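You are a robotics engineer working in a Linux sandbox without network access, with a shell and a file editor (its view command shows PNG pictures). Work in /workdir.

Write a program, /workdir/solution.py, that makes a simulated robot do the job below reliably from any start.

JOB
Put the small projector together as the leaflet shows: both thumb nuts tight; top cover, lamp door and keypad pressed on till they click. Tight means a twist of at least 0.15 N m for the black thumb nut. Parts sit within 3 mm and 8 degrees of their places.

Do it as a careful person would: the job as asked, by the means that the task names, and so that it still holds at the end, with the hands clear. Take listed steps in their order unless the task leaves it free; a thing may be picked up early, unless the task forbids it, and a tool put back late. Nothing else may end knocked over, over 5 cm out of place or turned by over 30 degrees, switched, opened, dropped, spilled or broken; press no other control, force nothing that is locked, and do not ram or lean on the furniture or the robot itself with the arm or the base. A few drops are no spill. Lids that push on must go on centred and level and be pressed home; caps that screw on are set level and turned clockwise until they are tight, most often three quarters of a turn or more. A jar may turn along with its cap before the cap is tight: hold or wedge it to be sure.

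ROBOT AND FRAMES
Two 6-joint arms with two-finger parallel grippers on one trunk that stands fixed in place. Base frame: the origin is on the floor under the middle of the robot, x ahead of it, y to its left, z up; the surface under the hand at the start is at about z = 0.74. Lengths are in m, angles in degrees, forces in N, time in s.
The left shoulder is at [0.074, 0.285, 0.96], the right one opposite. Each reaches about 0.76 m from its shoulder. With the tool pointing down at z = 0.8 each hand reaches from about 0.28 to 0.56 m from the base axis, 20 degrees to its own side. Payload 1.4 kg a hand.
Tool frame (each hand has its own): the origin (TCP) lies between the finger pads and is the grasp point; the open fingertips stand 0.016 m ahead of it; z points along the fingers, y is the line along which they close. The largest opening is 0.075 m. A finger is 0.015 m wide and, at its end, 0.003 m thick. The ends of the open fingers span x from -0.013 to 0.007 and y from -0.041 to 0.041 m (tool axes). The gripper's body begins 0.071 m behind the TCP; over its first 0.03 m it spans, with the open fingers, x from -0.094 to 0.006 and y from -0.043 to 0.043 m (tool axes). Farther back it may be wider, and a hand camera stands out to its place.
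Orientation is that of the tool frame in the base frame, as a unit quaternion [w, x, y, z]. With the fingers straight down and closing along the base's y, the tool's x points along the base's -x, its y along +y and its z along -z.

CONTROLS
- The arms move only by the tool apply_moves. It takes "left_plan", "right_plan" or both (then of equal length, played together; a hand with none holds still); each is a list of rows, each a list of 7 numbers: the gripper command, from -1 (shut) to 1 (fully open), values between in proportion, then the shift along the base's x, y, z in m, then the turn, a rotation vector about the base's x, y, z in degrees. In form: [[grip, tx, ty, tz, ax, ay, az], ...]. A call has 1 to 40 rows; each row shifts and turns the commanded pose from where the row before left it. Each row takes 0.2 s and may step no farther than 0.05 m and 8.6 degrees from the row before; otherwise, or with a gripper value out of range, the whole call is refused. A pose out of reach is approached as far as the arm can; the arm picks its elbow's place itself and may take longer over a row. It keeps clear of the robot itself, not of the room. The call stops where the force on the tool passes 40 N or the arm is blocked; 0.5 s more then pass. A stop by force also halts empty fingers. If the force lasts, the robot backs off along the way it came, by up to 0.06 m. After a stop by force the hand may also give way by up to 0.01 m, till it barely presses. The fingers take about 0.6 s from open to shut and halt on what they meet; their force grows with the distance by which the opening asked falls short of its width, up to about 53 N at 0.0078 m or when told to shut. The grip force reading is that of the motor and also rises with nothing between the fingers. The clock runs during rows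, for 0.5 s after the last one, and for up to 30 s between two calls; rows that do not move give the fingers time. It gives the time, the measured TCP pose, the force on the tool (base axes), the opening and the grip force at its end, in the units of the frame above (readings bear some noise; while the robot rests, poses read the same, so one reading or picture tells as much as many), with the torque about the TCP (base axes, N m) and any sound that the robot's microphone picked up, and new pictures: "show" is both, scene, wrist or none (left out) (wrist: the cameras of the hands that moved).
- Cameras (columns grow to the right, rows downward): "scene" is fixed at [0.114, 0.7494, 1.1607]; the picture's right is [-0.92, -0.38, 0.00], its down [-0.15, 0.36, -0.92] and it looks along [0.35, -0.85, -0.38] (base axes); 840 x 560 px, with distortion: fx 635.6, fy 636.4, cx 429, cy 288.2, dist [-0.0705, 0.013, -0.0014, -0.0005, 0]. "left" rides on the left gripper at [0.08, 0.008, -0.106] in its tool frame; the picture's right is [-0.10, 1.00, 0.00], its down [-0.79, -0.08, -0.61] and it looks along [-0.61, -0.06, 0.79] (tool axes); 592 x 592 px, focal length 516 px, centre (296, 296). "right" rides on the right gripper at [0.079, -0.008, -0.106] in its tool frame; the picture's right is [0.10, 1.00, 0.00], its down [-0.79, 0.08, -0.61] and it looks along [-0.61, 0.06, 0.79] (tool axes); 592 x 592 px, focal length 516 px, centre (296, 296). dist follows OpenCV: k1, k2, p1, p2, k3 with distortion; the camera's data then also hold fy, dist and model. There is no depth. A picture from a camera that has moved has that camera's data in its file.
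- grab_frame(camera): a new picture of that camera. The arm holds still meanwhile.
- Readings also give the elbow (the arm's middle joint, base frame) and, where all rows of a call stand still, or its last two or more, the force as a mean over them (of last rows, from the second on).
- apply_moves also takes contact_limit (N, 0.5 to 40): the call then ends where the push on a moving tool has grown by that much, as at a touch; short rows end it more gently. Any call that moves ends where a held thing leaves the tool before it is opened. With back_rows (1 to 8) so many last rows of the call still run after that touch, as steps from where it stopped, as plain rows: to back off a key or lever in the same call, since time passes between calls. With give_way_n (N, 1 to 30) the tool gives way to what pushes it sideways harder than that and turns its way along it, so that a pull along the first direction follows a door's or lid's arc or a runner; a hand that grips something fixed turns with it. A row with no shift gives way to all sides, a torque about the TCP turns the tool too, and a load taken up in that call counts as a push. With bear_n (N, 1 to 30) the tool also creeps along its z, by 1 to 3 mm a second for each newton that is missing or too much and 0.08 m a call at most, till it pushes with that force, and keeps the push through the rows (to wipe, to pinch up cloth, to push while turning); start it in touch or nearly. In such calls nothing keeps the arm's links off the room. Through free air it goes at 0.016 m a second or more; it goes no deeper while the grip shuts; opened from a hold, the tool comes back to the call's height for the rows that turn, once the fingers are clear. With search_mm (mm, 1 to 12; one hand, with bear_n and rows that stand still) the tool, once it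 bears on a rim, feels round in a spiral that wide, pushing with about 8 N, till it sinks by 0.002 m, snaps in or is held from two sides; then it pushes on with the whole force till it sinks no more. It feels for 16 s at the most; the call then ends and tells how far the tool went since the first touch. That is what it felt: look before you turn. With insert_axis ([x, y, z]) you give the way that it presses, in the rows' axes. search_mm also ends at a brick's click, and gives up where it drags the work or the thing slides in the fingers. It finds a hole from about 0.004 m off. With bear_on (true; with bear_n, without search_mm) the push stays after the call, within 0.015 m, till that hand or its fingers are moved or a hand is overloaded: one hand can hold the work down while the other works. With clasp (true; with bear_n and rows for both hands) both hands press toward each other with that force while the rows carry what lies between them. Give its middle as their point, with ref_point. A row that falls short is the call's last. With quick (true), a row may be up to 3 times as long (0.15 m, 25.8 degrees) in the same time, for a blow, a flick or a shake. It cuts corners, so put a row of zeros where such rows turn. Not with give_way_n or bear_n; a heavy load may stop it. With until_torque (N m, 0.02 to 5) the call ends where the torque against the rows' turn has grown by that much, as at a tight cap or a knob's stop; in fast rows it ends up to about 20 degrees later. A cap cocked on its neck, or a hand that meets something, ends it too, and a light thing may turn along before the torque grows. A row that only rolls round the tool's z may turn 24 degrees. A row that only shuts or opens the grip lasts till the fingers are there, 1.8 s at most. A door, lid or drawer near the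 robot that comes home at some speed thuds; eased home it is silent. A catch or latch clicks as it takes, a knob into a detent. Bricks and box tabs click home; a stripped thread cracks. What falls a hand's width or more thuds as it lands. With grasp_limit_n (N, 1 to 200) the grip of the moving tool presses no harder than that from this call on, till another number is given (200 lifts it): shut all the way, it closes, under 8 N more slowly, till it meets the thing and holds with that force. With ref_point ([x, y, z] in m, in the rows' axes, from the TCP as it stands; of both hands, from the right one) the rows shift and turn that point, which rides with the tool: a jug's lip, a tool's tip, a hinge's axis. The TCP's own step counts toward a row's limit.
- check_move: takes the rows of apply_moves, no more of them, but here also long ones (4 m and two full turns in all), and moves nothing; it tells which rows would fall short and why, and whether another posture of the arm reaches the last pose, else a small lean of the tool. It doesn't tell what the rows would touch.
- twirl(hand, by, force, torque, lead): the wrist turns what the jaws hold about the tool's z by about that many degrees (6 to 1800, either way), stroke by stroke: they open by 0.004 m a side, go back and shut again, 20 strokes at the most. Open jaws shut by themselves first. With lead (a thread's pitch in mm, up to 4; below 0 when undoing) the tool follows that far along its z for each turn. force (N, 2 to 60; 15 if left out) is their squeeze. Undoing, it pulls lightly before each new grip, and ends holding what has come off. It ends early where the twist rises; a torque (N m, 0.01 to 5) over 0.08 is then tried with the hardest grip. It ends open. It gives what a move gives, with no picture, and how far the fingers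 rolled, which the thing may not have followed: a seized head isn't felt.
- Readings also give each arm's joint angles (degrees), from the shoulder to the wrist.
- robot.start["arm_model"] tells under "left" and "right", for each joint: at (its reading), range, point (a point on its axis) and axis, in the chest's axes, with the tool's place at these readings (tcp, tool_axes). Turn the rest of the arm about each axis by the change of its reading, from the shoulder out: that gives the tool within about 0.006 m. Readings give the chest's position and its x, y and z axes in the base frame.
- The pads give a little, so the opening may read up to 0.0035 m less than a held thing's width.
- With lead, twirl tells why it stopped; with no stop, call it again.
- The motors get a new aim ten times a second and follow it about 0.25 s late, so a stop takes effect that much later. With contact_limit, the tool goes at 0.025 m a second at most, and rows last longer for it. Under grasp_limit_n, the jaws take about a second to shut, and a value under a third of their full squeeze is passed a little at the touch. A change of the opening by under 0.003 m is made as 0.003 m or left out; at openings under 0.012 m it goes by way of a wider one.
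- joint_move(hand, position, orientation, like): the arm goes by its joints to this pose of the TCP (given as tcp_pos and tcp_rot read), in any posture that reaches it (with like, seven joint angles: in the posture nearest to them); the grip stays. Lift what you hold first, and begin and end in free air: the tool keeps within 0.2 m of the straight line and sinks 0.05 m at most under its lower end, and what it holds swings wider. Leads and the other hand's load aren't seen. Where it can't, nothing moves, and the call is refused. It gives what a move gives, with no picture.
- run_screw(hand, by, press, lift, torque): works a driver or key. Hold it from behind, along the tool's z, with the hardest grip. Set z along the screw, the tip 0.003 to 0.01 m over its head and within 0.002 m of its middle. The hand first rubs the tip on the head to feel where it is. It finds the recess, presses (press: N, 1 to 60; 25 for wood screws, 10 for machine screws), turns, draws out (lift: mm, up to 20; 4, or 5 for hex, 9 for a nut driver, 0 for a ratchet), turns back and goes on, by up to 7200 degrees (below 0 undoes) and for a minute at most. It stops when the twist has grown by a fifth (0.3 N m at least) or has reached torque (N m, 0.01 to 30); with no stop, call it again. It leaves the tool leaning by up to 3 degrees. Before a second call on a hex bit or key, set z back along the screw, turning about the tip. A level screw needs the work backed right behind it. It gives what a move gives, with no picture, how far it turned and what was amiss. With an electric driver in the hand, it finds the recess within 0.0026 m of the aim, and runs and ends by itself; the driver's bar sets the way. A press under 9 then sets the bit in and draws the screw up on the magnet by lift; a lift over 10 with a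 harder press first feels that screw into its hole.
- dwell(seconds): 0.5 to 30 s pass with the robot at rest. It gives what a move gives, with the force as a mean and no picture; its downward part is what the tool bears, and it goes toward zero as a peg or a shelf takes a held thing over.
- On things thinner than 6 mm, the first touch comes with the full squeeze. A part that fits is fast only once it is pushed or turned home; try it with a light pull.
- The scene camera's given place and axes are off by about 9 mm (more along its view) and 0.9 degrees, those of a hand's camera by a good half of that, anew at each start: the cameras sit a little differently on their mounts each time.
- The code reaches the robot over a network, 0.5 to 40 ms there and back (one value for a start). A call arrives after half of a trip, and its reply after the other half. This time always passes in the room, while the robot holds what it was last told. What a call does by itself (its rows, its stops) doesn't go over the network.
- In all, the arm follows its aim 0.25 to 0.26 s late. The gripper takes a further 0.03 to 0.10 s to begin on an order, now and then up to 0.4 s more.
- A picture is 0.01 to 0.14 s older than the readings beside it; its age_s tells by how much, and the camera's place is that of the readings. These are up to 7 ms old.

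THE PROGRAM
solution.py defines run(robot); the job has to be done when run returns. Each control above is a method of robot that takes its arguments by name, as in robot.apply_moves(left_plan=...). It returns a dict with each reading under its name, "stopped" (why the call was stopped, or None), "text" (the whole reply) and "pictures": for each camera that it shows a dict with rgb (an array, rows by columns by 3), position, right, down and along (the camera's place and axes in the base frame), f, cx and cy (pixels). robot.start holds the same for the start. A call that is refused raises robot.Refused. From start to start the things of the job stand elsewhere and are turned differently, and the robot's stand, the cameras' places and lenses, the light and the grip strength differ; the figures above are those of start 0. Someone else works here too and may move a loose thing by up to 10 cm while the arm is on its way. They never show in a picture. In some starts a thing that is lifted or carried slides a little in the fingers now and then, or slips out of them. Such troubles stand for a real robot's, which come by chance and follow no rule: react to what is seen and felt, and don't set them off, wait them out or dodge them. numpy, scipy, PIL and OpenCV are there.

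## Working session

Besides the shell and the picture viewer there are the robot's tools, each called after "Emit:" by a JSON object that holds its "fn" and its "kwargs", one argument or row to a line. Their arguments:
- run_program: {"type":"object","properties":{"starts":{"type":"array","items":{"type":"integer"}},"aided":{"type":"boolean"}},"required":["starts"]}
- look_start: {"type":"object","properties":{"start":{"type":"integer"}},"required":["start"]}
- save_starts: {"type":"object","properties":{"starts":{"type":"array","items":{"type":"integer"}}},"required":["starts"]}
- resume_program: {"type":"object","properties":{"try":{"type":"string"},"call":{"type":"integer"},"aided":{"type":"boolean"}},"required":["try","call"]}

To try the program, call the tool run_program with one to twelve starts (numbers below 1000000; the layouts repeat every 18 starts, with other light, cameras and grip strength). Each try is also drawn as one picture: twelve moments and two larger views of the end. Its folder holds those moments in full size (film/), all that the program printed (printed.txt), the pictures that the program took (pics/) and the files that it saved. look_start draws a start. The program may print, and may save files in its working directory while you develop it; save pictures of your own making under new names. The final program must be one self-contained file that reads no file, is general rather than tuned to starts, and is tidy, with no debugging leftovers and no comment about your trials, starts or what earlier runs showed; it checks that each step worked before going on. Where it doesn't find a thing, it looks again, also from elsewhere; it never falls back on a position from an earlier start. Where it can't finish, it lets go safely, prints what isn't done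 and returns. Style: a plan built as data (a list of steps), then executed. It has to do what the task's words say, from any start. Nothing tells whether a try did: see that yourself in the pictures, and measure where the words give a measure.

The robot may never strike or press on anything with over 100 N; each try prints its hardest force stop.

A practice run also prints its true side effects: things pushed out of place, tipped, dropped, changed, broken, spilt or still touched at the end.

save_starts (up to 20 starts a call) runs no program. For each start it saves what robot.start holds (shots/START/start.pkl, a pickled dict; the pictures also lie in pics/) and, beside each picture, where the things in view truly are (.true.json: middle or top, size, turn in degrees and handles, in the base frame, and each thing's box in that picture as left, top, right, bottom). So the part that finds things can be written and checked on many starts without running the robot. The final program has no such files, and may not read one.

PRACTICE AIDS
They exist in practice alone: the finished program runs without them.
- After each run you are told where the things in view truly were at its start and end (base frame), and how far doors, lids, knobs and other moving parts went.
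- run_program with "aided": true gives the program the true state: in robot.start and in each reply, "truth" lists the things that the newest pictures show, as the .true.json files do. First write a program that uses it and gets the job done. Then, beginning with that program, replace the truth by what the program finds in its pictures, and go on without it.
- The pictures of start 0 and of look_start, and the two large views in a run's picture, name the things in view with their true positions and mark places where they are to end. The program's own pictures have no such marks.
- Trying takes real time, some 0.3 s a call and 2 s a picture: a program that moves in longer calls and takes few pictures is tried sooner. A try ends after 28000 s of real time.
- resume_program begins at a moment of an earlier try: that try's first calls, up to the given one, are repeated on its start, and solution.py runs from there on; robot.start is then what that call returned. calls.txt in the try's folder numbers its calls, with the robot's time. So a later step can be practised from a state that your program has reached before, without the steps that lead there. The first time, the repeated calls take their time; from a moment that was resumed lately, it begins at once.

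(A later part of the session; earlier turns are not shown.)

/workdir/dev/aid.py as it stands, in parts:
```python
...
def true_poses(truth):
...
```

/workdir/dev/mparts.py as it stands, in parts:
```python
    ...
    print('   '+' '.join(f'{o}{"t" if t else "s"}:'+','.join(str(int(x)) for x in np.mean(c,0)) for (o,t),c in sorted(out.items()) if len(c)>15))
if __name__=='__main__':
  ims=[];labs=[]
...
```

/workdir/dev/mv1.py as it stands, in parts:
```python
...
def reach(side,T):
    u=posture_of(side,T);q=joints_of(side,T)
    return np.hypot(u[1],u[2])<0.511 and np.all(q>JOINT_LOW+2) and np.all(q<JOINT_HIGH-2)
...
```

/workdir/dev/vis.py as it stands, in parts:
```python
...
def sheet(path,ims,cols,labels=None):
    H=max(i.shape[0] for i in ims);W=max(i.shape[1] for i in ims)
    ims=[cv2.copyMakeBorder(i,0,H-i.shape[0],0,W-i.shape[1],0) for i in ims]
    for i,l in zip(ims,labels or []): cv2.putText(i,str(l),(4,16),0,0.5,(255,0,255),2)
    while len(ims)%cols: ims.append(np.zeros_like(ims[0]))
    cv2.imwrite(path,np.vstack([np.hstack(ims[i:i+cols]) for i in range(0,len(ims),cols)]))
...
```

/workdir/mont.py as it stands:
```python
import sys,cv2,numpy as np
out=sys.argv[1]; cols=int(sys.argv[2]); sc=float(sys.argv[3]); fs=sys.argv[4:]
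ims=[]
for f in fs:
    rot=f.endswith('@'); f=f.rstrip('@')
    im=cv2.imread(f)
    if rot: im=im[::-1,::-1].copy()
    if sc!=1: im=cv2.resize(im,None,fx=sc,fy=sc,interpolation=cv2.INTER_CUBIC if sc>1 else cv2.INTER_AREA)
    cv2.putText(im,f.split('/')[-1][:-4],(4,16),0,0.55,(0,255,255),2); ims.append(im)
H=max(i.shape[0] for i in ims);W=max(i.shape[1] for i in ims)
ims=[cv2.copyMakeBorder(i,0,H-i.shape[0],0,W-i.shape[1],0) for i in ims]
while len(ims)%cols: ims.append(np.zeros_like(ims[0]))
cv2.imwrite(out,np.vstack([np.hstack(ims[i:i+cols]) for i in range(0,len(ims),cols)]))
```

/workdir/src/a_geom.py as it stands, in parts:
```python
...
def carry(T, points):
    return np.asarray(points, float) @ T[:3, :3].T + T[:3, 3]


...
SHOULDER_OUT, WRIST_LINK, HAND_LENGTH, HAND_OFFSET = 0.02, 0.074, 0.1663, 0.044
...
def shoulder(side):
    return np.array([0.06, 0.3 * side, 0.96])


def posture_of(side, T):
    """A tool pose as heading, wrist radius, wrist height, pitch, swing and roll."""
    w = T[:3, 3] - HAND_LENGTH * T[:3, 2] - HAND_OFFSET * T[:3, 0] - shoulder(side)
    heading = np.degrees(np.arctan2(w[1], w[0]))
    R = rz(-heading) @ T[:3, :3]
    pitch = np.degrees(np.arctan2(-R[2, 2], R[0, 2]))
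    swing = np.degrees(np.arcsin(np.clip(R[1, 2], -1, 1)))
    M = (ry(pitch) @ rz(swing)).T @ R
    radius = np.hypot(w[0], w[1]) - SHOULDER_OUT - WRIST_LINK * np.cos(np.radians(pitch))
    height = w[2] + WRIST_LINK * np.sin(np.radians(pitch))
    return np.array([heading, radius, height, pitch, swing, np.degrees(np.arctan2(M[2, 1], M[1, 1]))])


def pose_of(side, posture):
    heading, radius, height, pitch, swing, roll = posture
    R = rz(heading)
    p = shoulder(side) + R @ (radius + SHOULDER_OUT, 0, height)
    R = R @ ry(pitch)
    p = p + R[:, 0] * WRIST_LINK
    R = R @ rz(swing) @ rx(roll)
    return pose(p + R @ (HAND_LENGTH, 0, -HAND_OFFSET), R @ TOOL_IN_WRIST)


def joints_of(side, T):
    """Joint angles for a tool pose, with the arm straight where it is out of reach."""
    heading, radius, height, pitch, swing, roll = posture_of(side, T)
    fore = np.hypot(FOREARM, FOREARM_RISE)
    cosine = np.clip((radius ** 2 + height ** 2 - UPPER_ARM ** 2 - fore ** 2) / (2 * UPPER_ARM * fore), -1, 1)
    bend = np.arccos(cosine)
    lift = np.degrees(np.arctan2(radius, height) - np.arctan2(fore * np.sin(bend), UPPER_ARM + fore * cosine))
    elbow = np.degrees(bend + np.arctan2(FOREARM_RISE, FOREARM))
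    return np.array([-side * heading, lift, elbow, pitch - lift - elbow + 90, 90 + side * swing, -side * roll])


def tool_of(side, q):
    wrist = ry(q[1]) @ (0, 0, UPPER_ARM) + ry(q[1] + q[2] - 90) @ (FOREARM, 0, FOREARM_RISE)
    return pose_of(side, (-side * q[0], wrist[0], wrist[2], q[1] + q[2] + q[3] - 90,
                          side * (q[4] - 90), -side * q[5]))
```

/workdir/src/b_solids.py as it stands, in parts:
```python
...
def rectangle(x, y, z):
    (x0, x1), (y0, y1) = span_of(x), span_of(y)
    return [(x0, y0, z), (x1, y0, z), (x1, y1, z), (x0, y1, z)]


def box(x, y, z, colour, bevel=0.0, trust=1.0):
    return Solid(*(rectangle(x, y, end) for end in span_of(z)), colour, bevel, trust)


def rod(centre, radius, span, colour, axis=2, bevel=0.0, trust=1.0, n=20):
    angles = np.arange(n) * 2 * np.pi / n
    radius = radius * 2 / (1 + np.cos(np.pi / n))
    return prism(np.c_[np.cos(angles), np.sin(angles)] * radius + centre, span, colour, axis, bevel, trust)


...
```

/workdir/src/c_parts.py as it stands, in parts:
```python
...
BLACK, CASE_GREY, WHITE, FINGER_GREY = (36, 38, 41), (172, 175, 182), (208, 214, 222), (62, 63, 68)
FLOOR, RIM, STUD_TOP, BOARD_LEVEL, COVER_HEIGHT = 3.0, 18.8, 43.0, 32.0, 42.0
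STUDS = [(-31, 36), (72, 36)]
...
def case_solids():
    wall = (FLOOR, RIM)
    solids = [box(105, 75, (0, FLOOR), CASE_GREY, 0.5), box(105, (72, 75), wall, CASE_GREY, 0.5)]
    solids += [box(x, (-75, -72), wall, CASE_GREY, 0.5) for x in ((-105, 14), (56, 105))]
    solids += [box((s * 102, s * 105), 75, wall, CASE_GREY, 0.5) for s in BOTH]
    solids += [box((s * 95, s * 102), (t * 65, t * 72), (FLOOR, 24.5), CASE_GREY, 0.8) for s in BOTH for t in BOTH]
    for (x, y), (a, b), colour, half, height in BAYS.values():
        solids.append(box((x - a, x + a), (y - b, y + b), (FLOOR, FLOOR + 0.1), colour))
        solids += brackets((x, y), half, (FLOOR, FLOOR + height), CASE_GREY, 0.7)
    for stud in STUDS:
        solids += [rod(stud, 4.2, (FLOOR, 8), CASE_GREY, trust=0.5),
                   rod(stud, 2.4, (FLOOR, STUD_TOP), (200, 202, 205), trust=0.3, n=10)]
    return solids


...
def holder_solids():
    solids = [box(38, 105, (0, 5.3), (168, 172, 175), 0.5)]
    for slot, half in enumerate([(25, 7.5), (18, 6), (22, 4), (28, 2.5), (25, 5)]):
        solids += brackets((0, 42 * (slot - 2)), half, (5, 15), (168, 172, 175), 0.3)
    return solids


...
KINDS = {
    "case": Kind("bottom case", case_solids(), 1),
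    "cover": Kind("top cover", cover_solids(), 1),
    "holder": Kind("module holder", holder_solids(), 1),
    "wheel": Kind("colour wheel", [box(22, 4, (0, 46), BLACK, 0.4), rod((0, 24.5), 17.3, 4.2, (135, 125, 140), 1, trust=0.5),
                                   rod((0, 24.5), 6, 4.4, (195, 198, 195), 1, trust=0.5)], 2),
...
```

View /workdir/v/m.png

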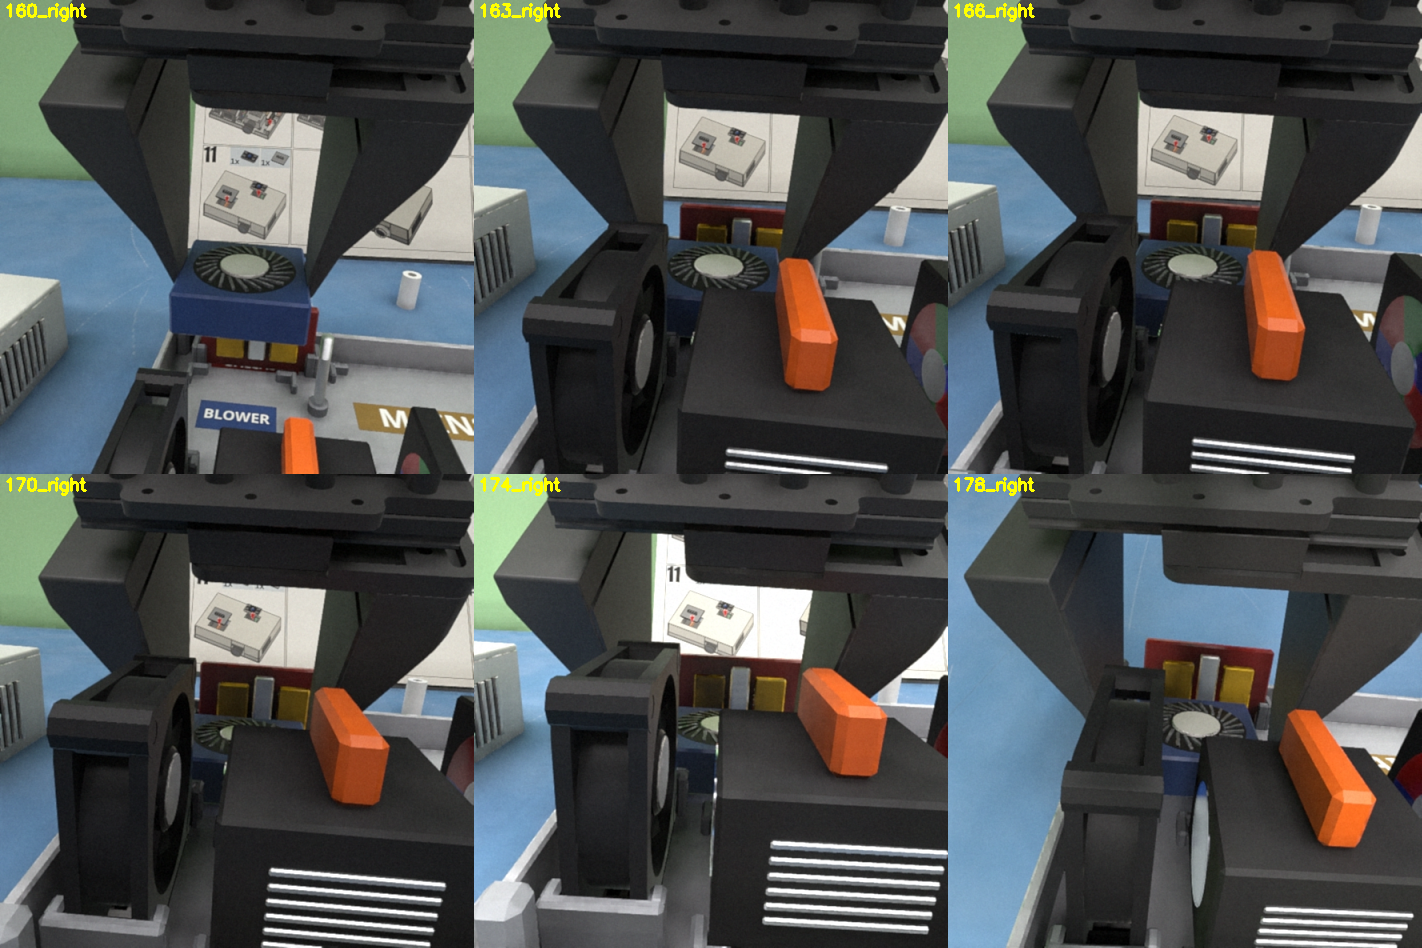

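```bash
cd /workdir && python -c "
import json,glob
for f in ['shots/0/pics/000_scene.true.json','runs/010_start0/pics/175_scene.json']:
    try:
        d=json.load(open(f))
    except Exception as e:
        print(f,e); continue
    if isinstance(d,dict): print(d.keys()); d=d.get('things',d.get('truth',[]))
    for t in d: print({k:v for k,v in t.items() if k!='box'})
"; ls shots/0 shots/0/pics runs/010_start0; cat dev/mcase2.py | head -40
```

```text
dict_keys(['time_s', 'things'])
{'name': 'projector bottom case', 'centre': [0.421, -0.072, 0.764], 'size': [0.21, 0.15, 0.048], 'yaw': -96.0, 'tilt': 0, 'foot_top_z': [0.74, 0.788]}
{'name': 'optical unit', 'centre': [0.386, -0.263, 0.761], 'size': [0.056, 0.083, 0.043], 'yaw': 63.0, 'tilt': 0, 'foot_top_z': [0.74, 0.783]}
{'name': 'colour wheel cassette', 'centre': [0.275, -0.355, 0.771], 'size': [0.044, 0.008, 0.046], 'yaw': 0.0, 'tilt': 0, 'foot_top_z': [0.748, 0.794]}
{'name': 'lamp cartridge', 'centre': [0.458, -0.535, 0.764], 'size': [0.046, 0.046, 0.048], 'yaw': 36.0, 'tilt': 0, 'foot_top_z': [0.74, 0.788]}
{'name': 'exhaust fan', 'centre': [0.565, -0.481, 0.765], 'size': [0.05, 0.015, 0.05], 'yaw': -16.0, 'tilt': 0, 'foot_top_z': [0.74, 0.79]}
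{'name': 'lamp blower', 'centre': [0.558, -0.351, 0.748], 'size': [0.046, 0.046, 0.016], 'yaw': 33.0, 'tilt': 0, 'foot_top_z': [0.74, 0.756]}
{'name': 'ballast card', 'centre': [0.303, -0.2, 0.758], 'size': [0.056, 0.012, 0.036], 'yaw': -75.0, 'tilt': 0, 'foot_top_z': [0.74, 0.776]}
{'name': 'mains board', 'centre': [0.432, -0.411, 0.752], 'size': [0.08, 0.05, 0.024], 'yaw': 102.0, 'tilt': 0, 'foot_top_z': [0.74, 0.763]}
{'name': 'small loudspeaker', 'centre': [0.499, -0.239, 0.755], 'size': [0.036, 0.012, 0.03], 'yaw': 51.0, 'tilt': 0, 'foot_top_z': [0.74, 0.77]}
{'name': 'pleated filter', 'centre': [0.275, -0.271, 0.769], 'size': [0.05, 0.01, 0.042], 'yaw': 0.0, 'tilt': 0, 'foot_top_z': [0.748, 0.79]}
{'name': 'video board', 'centre': [0.316, 0.122, 0.748], 'size': [0.12, 0.044, 0.016], 'yaw': -92.0, 'tilt': 0, 'foot_top_z': [0.74, 0.756]}
{'name': 'board spacer', 'centre': [0.57, -0.13, 0.752], 'size': [0.012, 0.012, 0.024], 'yaw': -97.0, 'tilt': 0, 'foot_top_z': [0.74, 0.764]}
{'name': 'board spacer', 'centre': [0.307, -0.001, 0.752], 'size': [0.012, 0.012, 0.024], 'yaw': -175.0, 'tilt': 0, 'foot_top_z': [0.74, 0.764]}
{'name': 'black thumb nut', 'centre': [0.539, -0.036, 0.749], 'size': [0.023, 0.023, 0.018], 'yaw': -8.0, 'tilt': 0, 'foot_top_z': [0.74, 0.758]}
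{'name': 'black thumb nut', 'centre': [0.29, 0.217, 0.749], 'size': [0.023, 0.023, 0.018], 'yaw': -119.0, 'tilt': 0, 'foot_top_z': [0.74, 0.758]}
{'name': 'projector top cover', 'centre': [0.451, 0.198, 0.761], 'size': [0.21, 0.15, 0.043], 'yaw': 81.0, 'tilt': 0, 'foot_top_z': [0.74, 0.783]}
dict_keys(['position', 'right', 'down', 'along', 'f', 'cx', 'cy', 'fy', 'dist', 'model', 'age_s'])
runs/010_start0:
calls.txt
film
film.png
pics
printed.txt
solution.py

shots/0:
pics
start.pkl

shots/0/pics:
000_left.json
000_left.png
000_left.true.json
000_right.json
000_right.png
000_right.true.json
000_scene.json
000_scene.png
000_scene.true.json
exec(open('dev/mcase.py').read().split("if __name__")[0])
_,Ts=pickle.load(open('case_fit.pkl','rb'))
G=(175,178,180)
LAB=dict(mains=(20,36,34,8,(160,135,70)),optics=(35,-28,22,8,(110,112,115)),wheel=(-8,-28,5.5,16,(55,58,58)),filter=(88,-28,6.5,19,(215,220,210)),speaker=(90,36,7.5,12,(90,75,60)),
 ballast=(-60,63,22,4,(130,50,50)),blower=(-66,28,17,8,(65,90,155)),lamp=(-46,-34,17,8,(215,110,65)),fan=(-88,-30,8,19,(50,52,52)))
P=dict(floor=3,wall=3,top=18.5,t=2.5,leg=6,uleg=4,pw=2.5,px=99,py=69,ph=24,sr=2.4,sh=48,br=4,bh=5,s0=-30,s1=70,sy=36)
BR=dict(mains=(40.7,25.7,5),optics=(28.7,22.7,6),lamp=(23.7,23.7,6),blower=(23.7,23.7,5),wheel=(4.7,22.7,10),fan=(8.2,25.7,10),filter=(5.7,25.7,10),speaker=(6.7,18.7,10),ballast=(28.7,2.7,10))
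for k,v in BR.items(): P.update({k+'_a':v[0],k+'_b':v[1],k+'_h':v[2]})
def build(p):
    f,w,t=p['floor'],p['wall'],p['top']
    S=[box(105,75,(0,f),G,.5)]
    S+=[box((-105,105),(75-w,75),(f,t),G,.5),box((-105,14),(-75,-75+w),(f,t),G,.5),box((56,105),(-75,-75+w),(f,t),G,.5)]
    S+=[box((s*105,s*(105-w)),75,(f,t),G,.5) for s in(-1,1)]
    for k,(x,y,a,b,c) in LAB.items():
        S.append(box((x-a,x+a),(y-b,y+b),(f,f+.1),c))
        a,b,h,t=p[k+'_a'],p[k+'_b'],p[k+'_h'],p['t']; lx=ly=p['leg']
        if k in('wheel','fan','filter','speaker'): lx,ly=a,p['uleg']
        if k=='ballast': lx,ly=p['uleg'],b
        for sx in(-1,1):
            for sy in(-1,1):
                S.append(box((x+sx*a,x+sx*(a+t)),(y+sy*(b-ly),y+sy*(b+t)),(f,f+h),G,.5))
                S.append(box((x+sx*(a-lx),x+sx*(a+t)),(y+sy*b,y+sy*(b+t)),(f,f+h),G,.5))
    for sx in(-1,1):
        for sy in(-1,1): S.append(box((sx*(p['px']-p['pw']),sx*(p['px']+p['pw'])),(sy*(p['py']-p['pw']),sy*(p['py']+p['pw'])),(f,p['ph']),G,.8))
    for x in (p['s0'],p['s1']):
        S+=[rod((x,p['sy']),p['br'],(f,p['bh']),G),rod((x,p['sy']),p['sr'],(f,p['sh']),(200,200,200))]
    return Shape(S)
obs=[];Tc=flat(0.421,-0.072,0.74,-96)
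for i,T in zip(list(range(11))+[36,37],Ts):
    l=L[i];C=camT(l['pic']); obs.append([View(l['pic'],C,[(fingermask(l['hand']),C)]),T,belief(20,5),Tc])
P=refine(build,P,[k for k in P if k!='floor'],obs,rounds=5,reach=6)
pickle.dump((P,[o[1] for o in obs]),open('case_fit2.pkl','wb'))
shape=build(P)
sheet('v/a.jpg',[overlay(obs[3][0],[(shape,obs[3][1])],zoom=3.2,box_=(170,20,470,380)),overlay(obs[8][0],[(shape,obs[8][1])],zoom=3.2,box_=(130,0,430,360))],2)
```

```bash
cd /workdir && python -c "
import json,glob
seen=set()
for f in glob.glob('shots/*/pics/*.true.json'):
    for t in json.load(open(f))['things']:
        k=(t['name'],tuple(t['size']),tuple(t['foot_top_z']))
        if k not in seen: seen.add(k); print(k, [x for x in t if x not in ('name','centre','size','yaw','tilt','foot_top_z','box')])
" | sort; ls d0 d1 | head -120 | tr '\n' ' '
```

```text
('ballast card', (0.056, 0.012, 0.036), (0.74, 0.776)) []
('ballast card', (0.056, 0.012, 0.036), (0.74, 0.784)) []
('ballast card', (0.056, 0.012, 0.036), (0.748, 0.784)) []
('black thumb nut', (0.023, 0.023, 0.018), (0.74, 0.758)) []
('board spacer', (0.012, 0.012, 0.024), (0.74, 0.764)) []
('colour wheel cassette', (0.044, 0.008, 0.046), (0.748, 0.794)) []
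('exhaust fan', (0.05, 0.015, 0.05), (0.74, 0.755)) []
('exhaust fan', (0.05, 0.015, 0.05), (0.74, 0.79)) []
('exhaust fan', (0.05, 0.015, 0.05), (0.748, 0.798)) []
('lamp blower', (0.046, 0.046, 0.016), (0.74, 0.756)) []
('lamp cartridge', (0.046, 0.046, 0.048), (0.74, 0.788)) []
('mains board', (0.08, 0.05, 0.024), (0.74, 0.763)) []
('optical unit', (0.056, 0.083, 0.043), (0.74, 0.783)) []
('pleated filter', (0.05, 0.01, 0.042), (0.748, 0.79)) []
('projector bottom case', (0.21, 0.15, 0.048), (0.74, 0.788)) []
('projector top cover', (0.21, 0.15, 0.043), (0.74, 0.783)) []
('small loudspeaker', (0.036, 0.012, 0.03), (0.74, 0.77)) []
('video board', (0.12, 0.044, 0.016), (0.74, 0.756)) []
d0: 00.png 01.png 02.png 03.png 04.png 05.png 06.png 07.png 08.png 09.png 10.png 11.png 12.png 13.png 14.png 15.png 16.png 17.png 18.png 19.png 20.png 21.png 22.png 23.png 24.png 25.png 26.png 27.png 28.png 29.png 30.png 31.png 32.png 33.png 34.png 35.png 36.png 37.png 38.png 39.png 40.png 41.png 42.png 43.png 44.png 45.png 46.png 47.png 48.png 49.png 50.png 51.png 52.png 53.png 54.png 55.png 56.png 57.png 58.png  d1: 00.png 01.png 02.png 03.png 04.png 05.png 06.png 07.png 08.png 09.png 10.png 11.png 12.png 13.png 14.png 15.png 16.png 17.png 18.png 19.png 20.png 21.png 22.png 23.png 24.png 25.png 26.png 27.png 28.png 29.png 30.png 31.png 32.png 33.png 34.png 35.png 36.png 37.png 38.png 39.png 40.png 41.png 42.png 43.png 44.png 45.png 46.png 47.png 48.png 
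```

```bash
cd /workdir && P=runs/010_start0/pics; python mont.py v/m.png 3 0.85 $P/002_right.png@ $P/005_right.png@ $P/008_right.png@ $P/011_right.png@ $P/016_right.png@ $P/029_right.png@
```

```text
(no output)
```

View /workdir/v/m.png

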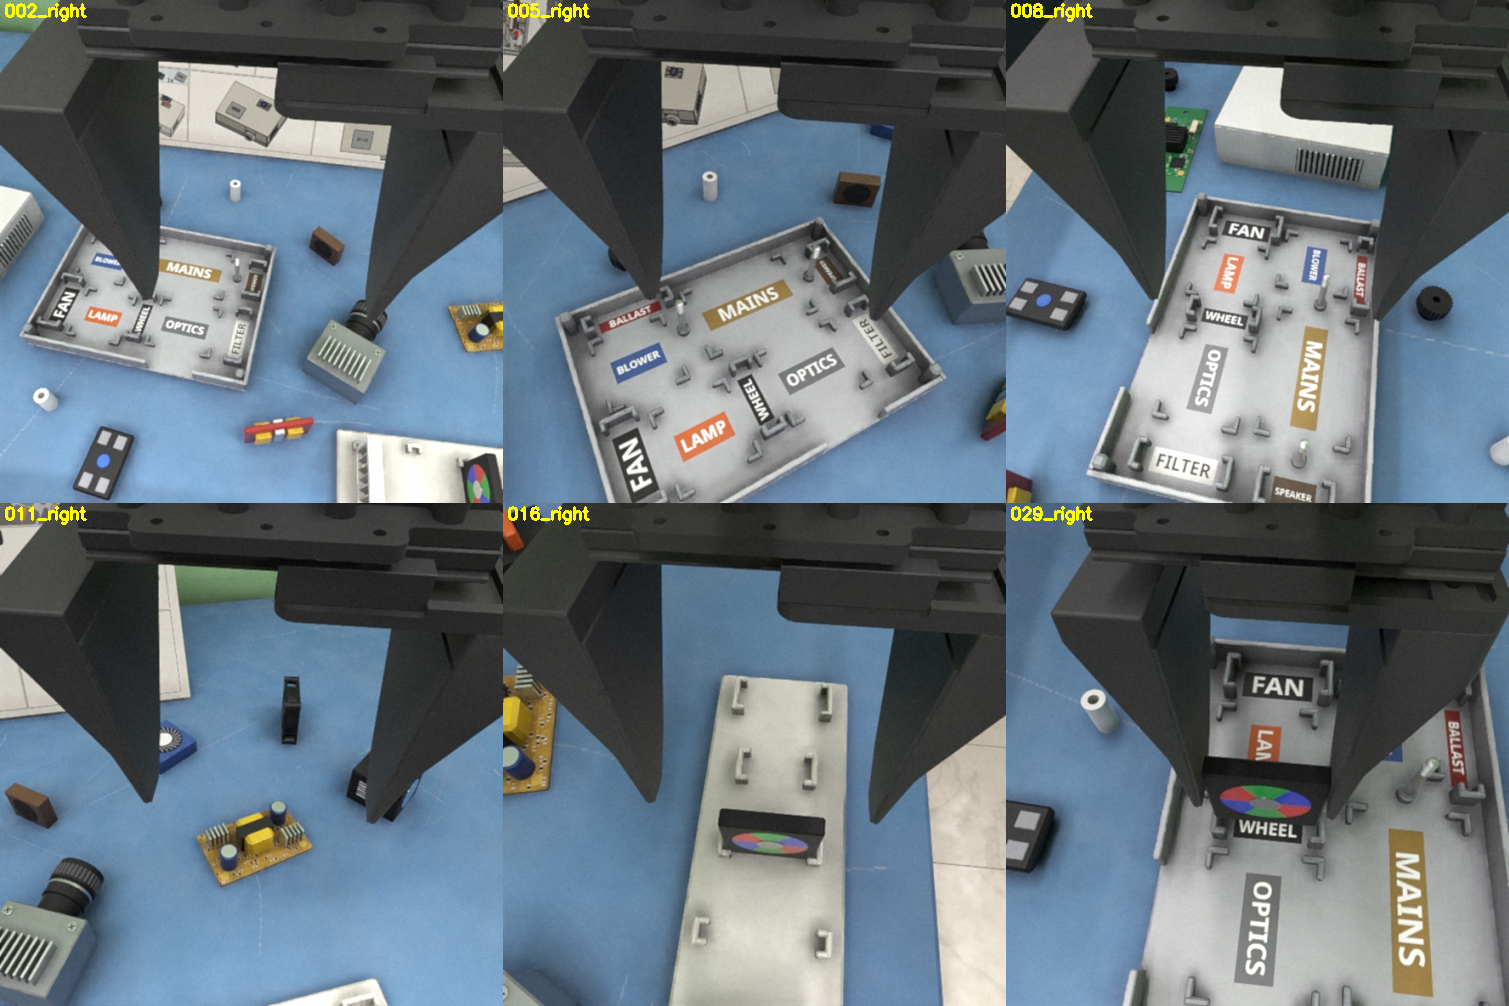

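```bash
cd /workdir && python - <<'E'
import re
s=open('src/c_parts.py').read()
s=s.replace("FLOOR, RIM, STUD_TOP, BOARD_LEVEL, COVER_HEIGHT = 3.0, 18.8, 43.0, 32.0, 42.0","FEET, FLOOR, BOSS, RIM, STUD_TOP, BOARD_LEVEL, COVER_HEIGHT = 5.0, 8.0, 13.0, 23.8, 48.0, 37.0, 42.0")
s=s.replace("box(105, 75, (0, FLOOR), CASE_GREY, 0.5)","box(105, 75, (FEET, FLOOR), CASE_GREY, 0.5)")
s=s.replace("(FLOOR, 24.5)","(FLOOR, 29.5)").replace("rod(stud, 4.2, (FLOOR, 8)","rod(stud, 4.2, (FLOOR, BOSS)")
s=s.replace("box(38, 105, (0, 5.3), (168, 172, 175), 0.5)","box(38, 105, (2.7, FLOOR), (168, 172, 175), 0.5)").replace("half, (5, 15), (168","half, (FLOOR, 18), (168")
open('src/c_parts.py','w').write(s)
E
head -25 layouts.txt | cut -c1-220; cat dev/all.py
```

```text
START 0 [0.2697, 0.0316, 0.9595] [0.2876, -0.1703, 1.0176] [0.114  0.7494 1.1607] [ 0.3533 -0.8527 -0.3848] [-0.0, -0.0001, 0.9599]
    projector bottom case [0.421, -0.072, 0.764] -96.0 [0.74, 0.788] {}
    optical unit [0.386, -0.263, 0.761] 63.0 [0.74, 0.783] {}
    colour wheel cassette [0.275, -0.355, 0.771] 0.0 [0.748, 0.794] {}
    lamp cartridge [0.458, -0.535, 0.764] 36.0 [0.74, 0.788] {}
    exhaust fan [0.565, -0.481, 0.765] -16.0 [0.74, 0.79] {}
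    lamp blower [0.558, -0.351, 0.748] 33.0 [0.74, 0.756] {}
    ballast card [0.303, -0.2, 0.758] -75.0 [0.74, 0.776] {}
    mains board [0.432, -0.411, 0.752] 102.0 [0.74, 0.763] {}
    small loudspeaker [0.499, -0.239, 0.755] 51.0 [0.74, 0.77] {}
    pleated filter [0.275, -0.271, 0.769] 0.0 [0.748, 0.79] {}
    video board [0.316, 0.122, 0.748] -92.0 [0.74, 0.756] {}
    board spacer [0.57, -0.13, 0.752] -97.0 [0.74, 0.764] {}
    board spacer [0.307, -0.001, 0.752] -175.0 [0.74, 0.764] {}
    black thumb nut [0.539, -0.036, 0.749] -8.0 [0.74, 0.758] {}
    black thumb nut [0.29, 0.217, 0.749] -119.0 [0.74, 0.758] {}
    projector top cover [0.451, 0.198, 0.761] 81.0 [0.74, 0.783] {}
START 1 [0.29, 0.1653, 0.9927] [0.3194, -0.0991, 0.9581] [0.3369 0.9934 1.0784] [ 0.4312 -0.8664 -0.2517] [0.0001, -0.0, 0.9599]
    projector bottom case [0.685, 0.088, 0.764] -107.0 [0.74, 0.788] {}
    optical unit [0.619, -0.088, 0.761] -85.0 [0.74, 0.783] {}
    colour wheel cassette [0.474, -0.106, 0.771] 3.0 [0.748, 0.794] {}
    lamp cartridge [0.64, -0.369, 0.764] 122.0 [0.74, 0.788] {}
    exhaust fan [0.727, -0.098, 0.765] 117.0 [0.74, 0.79] {}
    lamp blower [0.543, -0.357, 0.748] 70.0 [0.74, 0.756] {}
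    ballast card [0.582, -0.25, 0.758] 68.0 [0.74, 0.776] {}
import glob
for f in sorted(glob.glob('/workdir/src/*.py'))+['/workdir/dev/vis.py']: exec(compile(open(f).read(),f,'exec'))
def quat_R(q): return Rotation.from_quat([q[1],q[2],q[3],q[0]]).as_matrix()
```

```bash
cd /workdir && cat > dev/lay.py <<'E'
exec(open('dev/all.py').read()); exec(open('dev/aid.py').read())
import json
def layout(s):
    tr={}
    for c in ('scene','left','right'):
        for t in json.load(open(f'shots/{s}/pics/000_{c}.true.json'))['things']: tr[(t['name'],tuple(t['centre']))]=t
    return list(tr.values())
if __name__=='__main__':
    ims=[]
    for s in range(18):
        k=330; im=np.full((int(.72*k),int(1.4*k),3),255,np.uint8)
        px=lambda p:(int((0.7-p[1])*k),int((0.86-p[0])*k))
        for side in(1,-1):
            for r,c in((.49,(0,160,0)),(.57,(0,200,200)),(.675,(0,0,255))): cv2.circle(im,px((.06,.3*side)),int(r*k),c,1,cv2.LINE_AA)
        for n,T in true_poses(layout(s)).items():
            sh=KINDS[n.split()[0]].shape
            hull=cv2.convexHull(np.array([px(p) for p in carry(T,sh.corners)]))
            cv2.fillConvexPoly(im,hull,{'case':(120,120,120),'cover':(220,200,200),'holder':(200,220,200)}.get(n,(200,100,0))) if n!='holder' else cv2.polylines(im,[hull],True,(0,0,0))
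            cv2.putText(im,n[:2],px(T[:3,3]),0,.35,(0,0,0))
        cv2.rectangle(im,(0,0),im.shape[1::-1],(0,0,0)); ims.append(im)
    sheet('v/lay.png',ims,4,list(range(18)))
E
python dev/lay.py
```

```text
(no output)
```

View /workdir/v/lay.png

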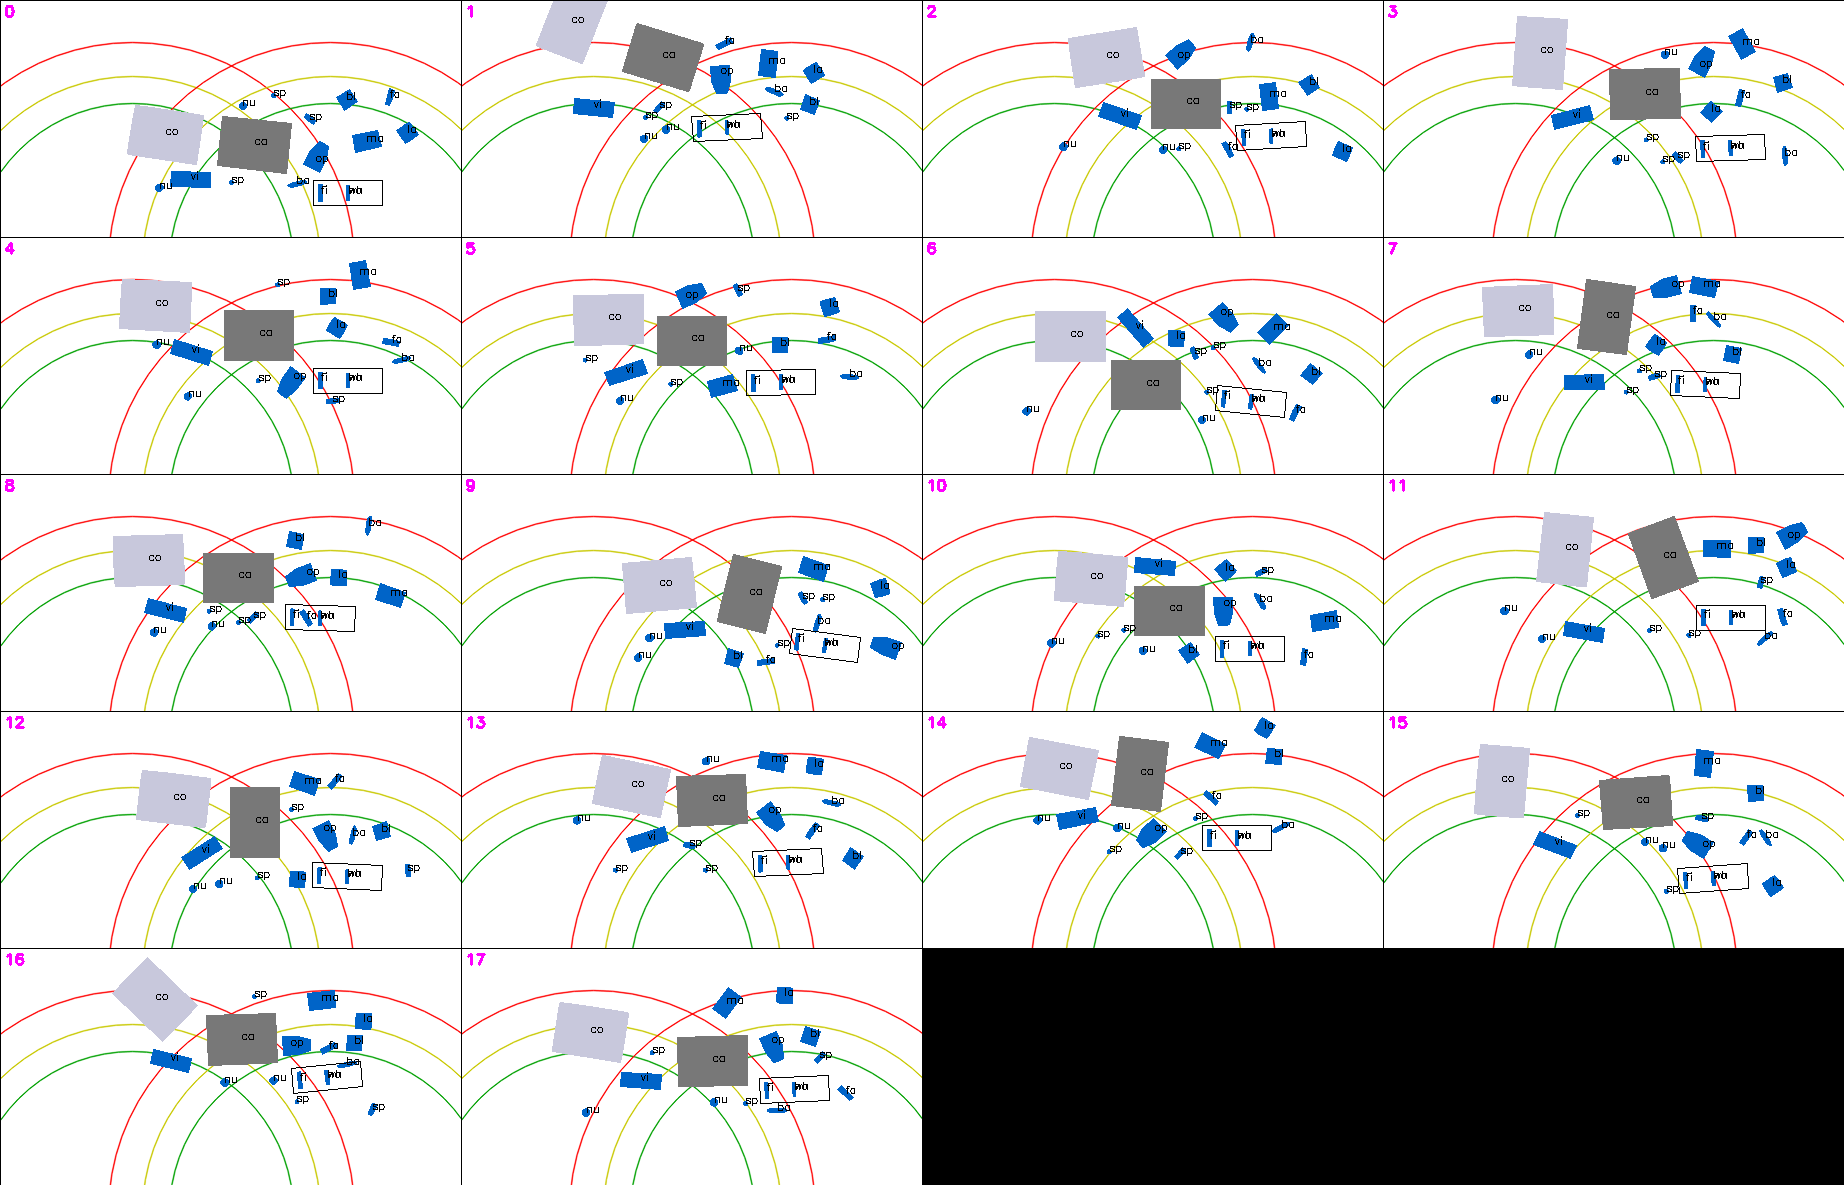

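```bash
cd /workdir && ls -l --time-style=full-iso runs/010_start0/solution.py runs/010_start0/calls.txt runs/010_start0/film.png runs/010_start0/pics/0{00,02,05,45,81}_right.png runs/010_start0/pics/178_right.png | awk '{print $7,$9}'; ls -l --time-style=full-iso dev/e7.py | awk '{print $7,$9}'; wc -l runs/010_start0/calls.txt; grep -c grab runs/010_start0/calls.txt; cat dev/e6.py | head -50; nproc; free -g | head -2
```

```text
00:00:00.000000000 runs/010_start0/calls.txt
00:00:00.000000000 runs/010_start0/film.png
00:00:00.000000000 runs/010_start0/pics/000_right.png
00:00:00.000000000 runs/010_start0/pics/002_right.png
00:00:00.000000000 runs/010_start0/pics/005_right.png
00:00:00.000000000 runs/010_start0/pics/045_right.png
00:00:00.000000000 runs/010_start0/pics/081_right.png
00:00:00.000000000 runs/010_start0/pics/178_right.png
14:59:55.911515728 runs/010_start0/solution.py
14:59:41.296026817 dev/e7.py
152 runs/010_start0/calls.txt
46
def run(robot):
    world,arms=begin(robot); a=arms['right']; case=world['case']
    arms['left'].travel(pose([0.3,0.5,0.96],tool_turn(20)),0.9)
    v=a.look(); s,a.eye.fingers=a.find_fingers(v); print('fingers',s,twist(a.eye.fingers,inv(a.eye.mount))); world.aim(v)
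    def see(v,names):
        for n in names:
            t=world[n]; f=world.match(v,t); 
            if f.count>=25: print('   ',n,round(f.share,2),f.count,round(f.surprise,1),twist(f.T,t.T))
            if f.count>=25 and f.share>0.6 and f.surprise<40: world.learn(v,t,f)
    c=case.T[:3,3]
    for yaw,tilt,z in((25,10,.95),(-40,10,.9),(90,0,.9),(25,30,.88)):
        R=tool_turn(yaw,tilt); cam=R@[0.08,0,-0.106]; ray=R@ry(-25)@[0,0,1.]
        P=pose(c-ray*(z+cam[2]-c[2])/-ray[2]-cam,R)
        print('view',P[:3,3],strain(a,P))
        if np.isfinite(strain(a,P)): a.travel(P,0.88); see(a.look(),['case','holder','cover','optics','mains','speaker'])
    print(a.eye.numbers)
    rel=Relief([(t.shape,t.T) for t in world.known()])
    opts=[(strain(a,case.T@g.G)+g.cost+(g.tilt/25)**2+3/max(.1,rel.clearance(carry(case.T@g.G,gripper_points(0.013)))),g) for g in grips_of('case')]
    cost,g=min(opts,key=lambda o:o[0]); print('grip',cost,g.tilt,g.G[:3,3])
    a.travel(raised(case.T@g.G,0.05),0.88); see(a.look(),['case'])
    a.set_grip(0.013); print(a.opening)
    for h in (0.02,0.02,0.0):
        T=raised(case.T@g.G,h); a.go(T); e=twist(T,a.T); print('err',e); a.bias+=e
    see(a.look(),['case'])
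    a.set_grip(0,grasp_limit_n=30); print('closed',a.opening,a.reply['right_grasp_force'],extra(a.reply))
    T0=case.T
    print(a.go(raised(a.T,0.012),hold=2),a.reply['right_contact_force'],extra(a.reply)); v=a.look()
    print([t for t in robot.grab_frame(camera='scene')['truth'] if 'case' in t['name']])
    for n,dy,yaw in(('',0.04,0),('',0.09,0)):
        pass
    print(a.go(raised(T0@g.G,0.09),hold=2),a.reply['right_contact_force'],extra(a.reply))
    print([t for t in robot.grab_frame(camera='scene')['truth'] if 'case' in t['name']])
    goal=min([flat(x,y,0.74,yaw_of(T0)+w) for x,y in((0.45,-0.75),(0.53,-0.7)) for w in(-100,-80,-60,-40,40)],key=lambda E:strain(a,E@g.G)); print(goal[:3,3],yaw_of(goal))
    print(strain(a,goal@g.G),a.travel(raised(goal@g.G,0.02),0.86)); print(a.go(goal@g.G,hold=2))
    a.set_grip(0.013); a.go(raised(a.T,0.1))
    print([t for t in robot.grab_frame(camera='scene')['truth'] if 'case' in t['name']])
    a.set_grip(0.075)
    for tilt in (45,55,65):
        P=pose([0.64,-0.12,0.85],tool_turn(10,tilt)); a.travel(P,0.88)
        why=a.go(raised(P,-0.105),contact_limit=15); print('tilt',tilt,why,a.T[:3,3],'cam',carry(a.T,[.08,0,-.106])*1000,'tip',carry(a.T,[.007,0,.016])[2]*1000,a.reply['right_contact_force'])
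        robot.grab_frame(camera='scene'); a.go(P)
2
               total        used        free      shared  buff/cache   available
Mem:               3           0           3           0           0           3
```

```bash
cd /workdir
python - <<'E'
s=open('/workdir/src/a_geom.py').read()
a=s.index('def posture_of'); b=s.index('def pose_of')
s=s[:a]+'''def posture_of(side, T):
    """A tool pose, or an array of them, as heading, wrist radius, wrist height, pitch, swing and roll."""
    x, y, z, p = np.moveaxis(T[..., :3, :], (-1, -2), (0, 1))
    w = [p[k] - HAND_LENGTH * z[k] - HAND_OFFSET * x[k] - shoulder(side)[k] for k in range(3)]
    heading = np.arctan2(w[1], w[0])
    c, s = np.cos(heading), np.sin(heading)
    pitch = np.arctan2(-z[2], c * z[0] + s * z[1])
    swing = np.arcsin(np.clip(c * z[1] - s * z[0], -1, 1))
    ahead, aside, cp, sp = c * y[0] + s * y[1], c * y[1] - s * y[0], np.cos(pitch), np.sin(pitch)
    roll = np.arctan2(sp * ahead + cp * y[2], np.cos(swing) * aside + np.sin(swing) * (sp * y[2] - cp * ahead))
    radius = np.hypot(w[0], w[1]) - SHOULDER_OUT - WRIST_LINK * cp
    return np.array([np.degrees(heading), radius, w[2] + WRIST_LINK * sp, *np.degrees([pitch, swing, roll])])


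'''+s[b:]
s=s.replace('''def joints_of(side, T):
    """Joint angles for a tool pose, with the arm straight where it is out of reach."""
    heading, radius, height, pitch, swing, roll = posture_of(side, T)
''','''def joints_of(side, T):
    return joints_at(side, posture_of(side, T))


def joints_at(side, posture):
    """Joint angles for a posture, with the arm straight where it is out of reach."""
    heading, radius, height, pitch, swing, roll = posture
''')
open('/workdir/src/a_geom.py','w').write(s)
E
python - <<'E'
import os; os.chdir('/workdir'); exec(open('dev/all.py').read())
rng=np.random.default_rng(0)
for side in(1,-1):
    qs=rng.uniform([-60,0,30,-60,40,-110],[60,60,120,80,140,110],(5,6)); Ts=np.array([tool_of(side,q) for q in qs])
    print(np.abs(joints_of(side,Ts).T-qs).max(), np.abs(joints_of(side,Ts[0])-qs[0]).max())
E
P=d0; python mont.py v/m.png 6 0.5 $(for i in 12 14 16 18 20 22 24 26 28 30 32 34 36 38 40 42 44 46; do echo d0/$i.png; done)
```

```text
2.984279490192421e-13 2.984279490192421e-13
8.526512829121202e-14 4.263256414560601e-14
```

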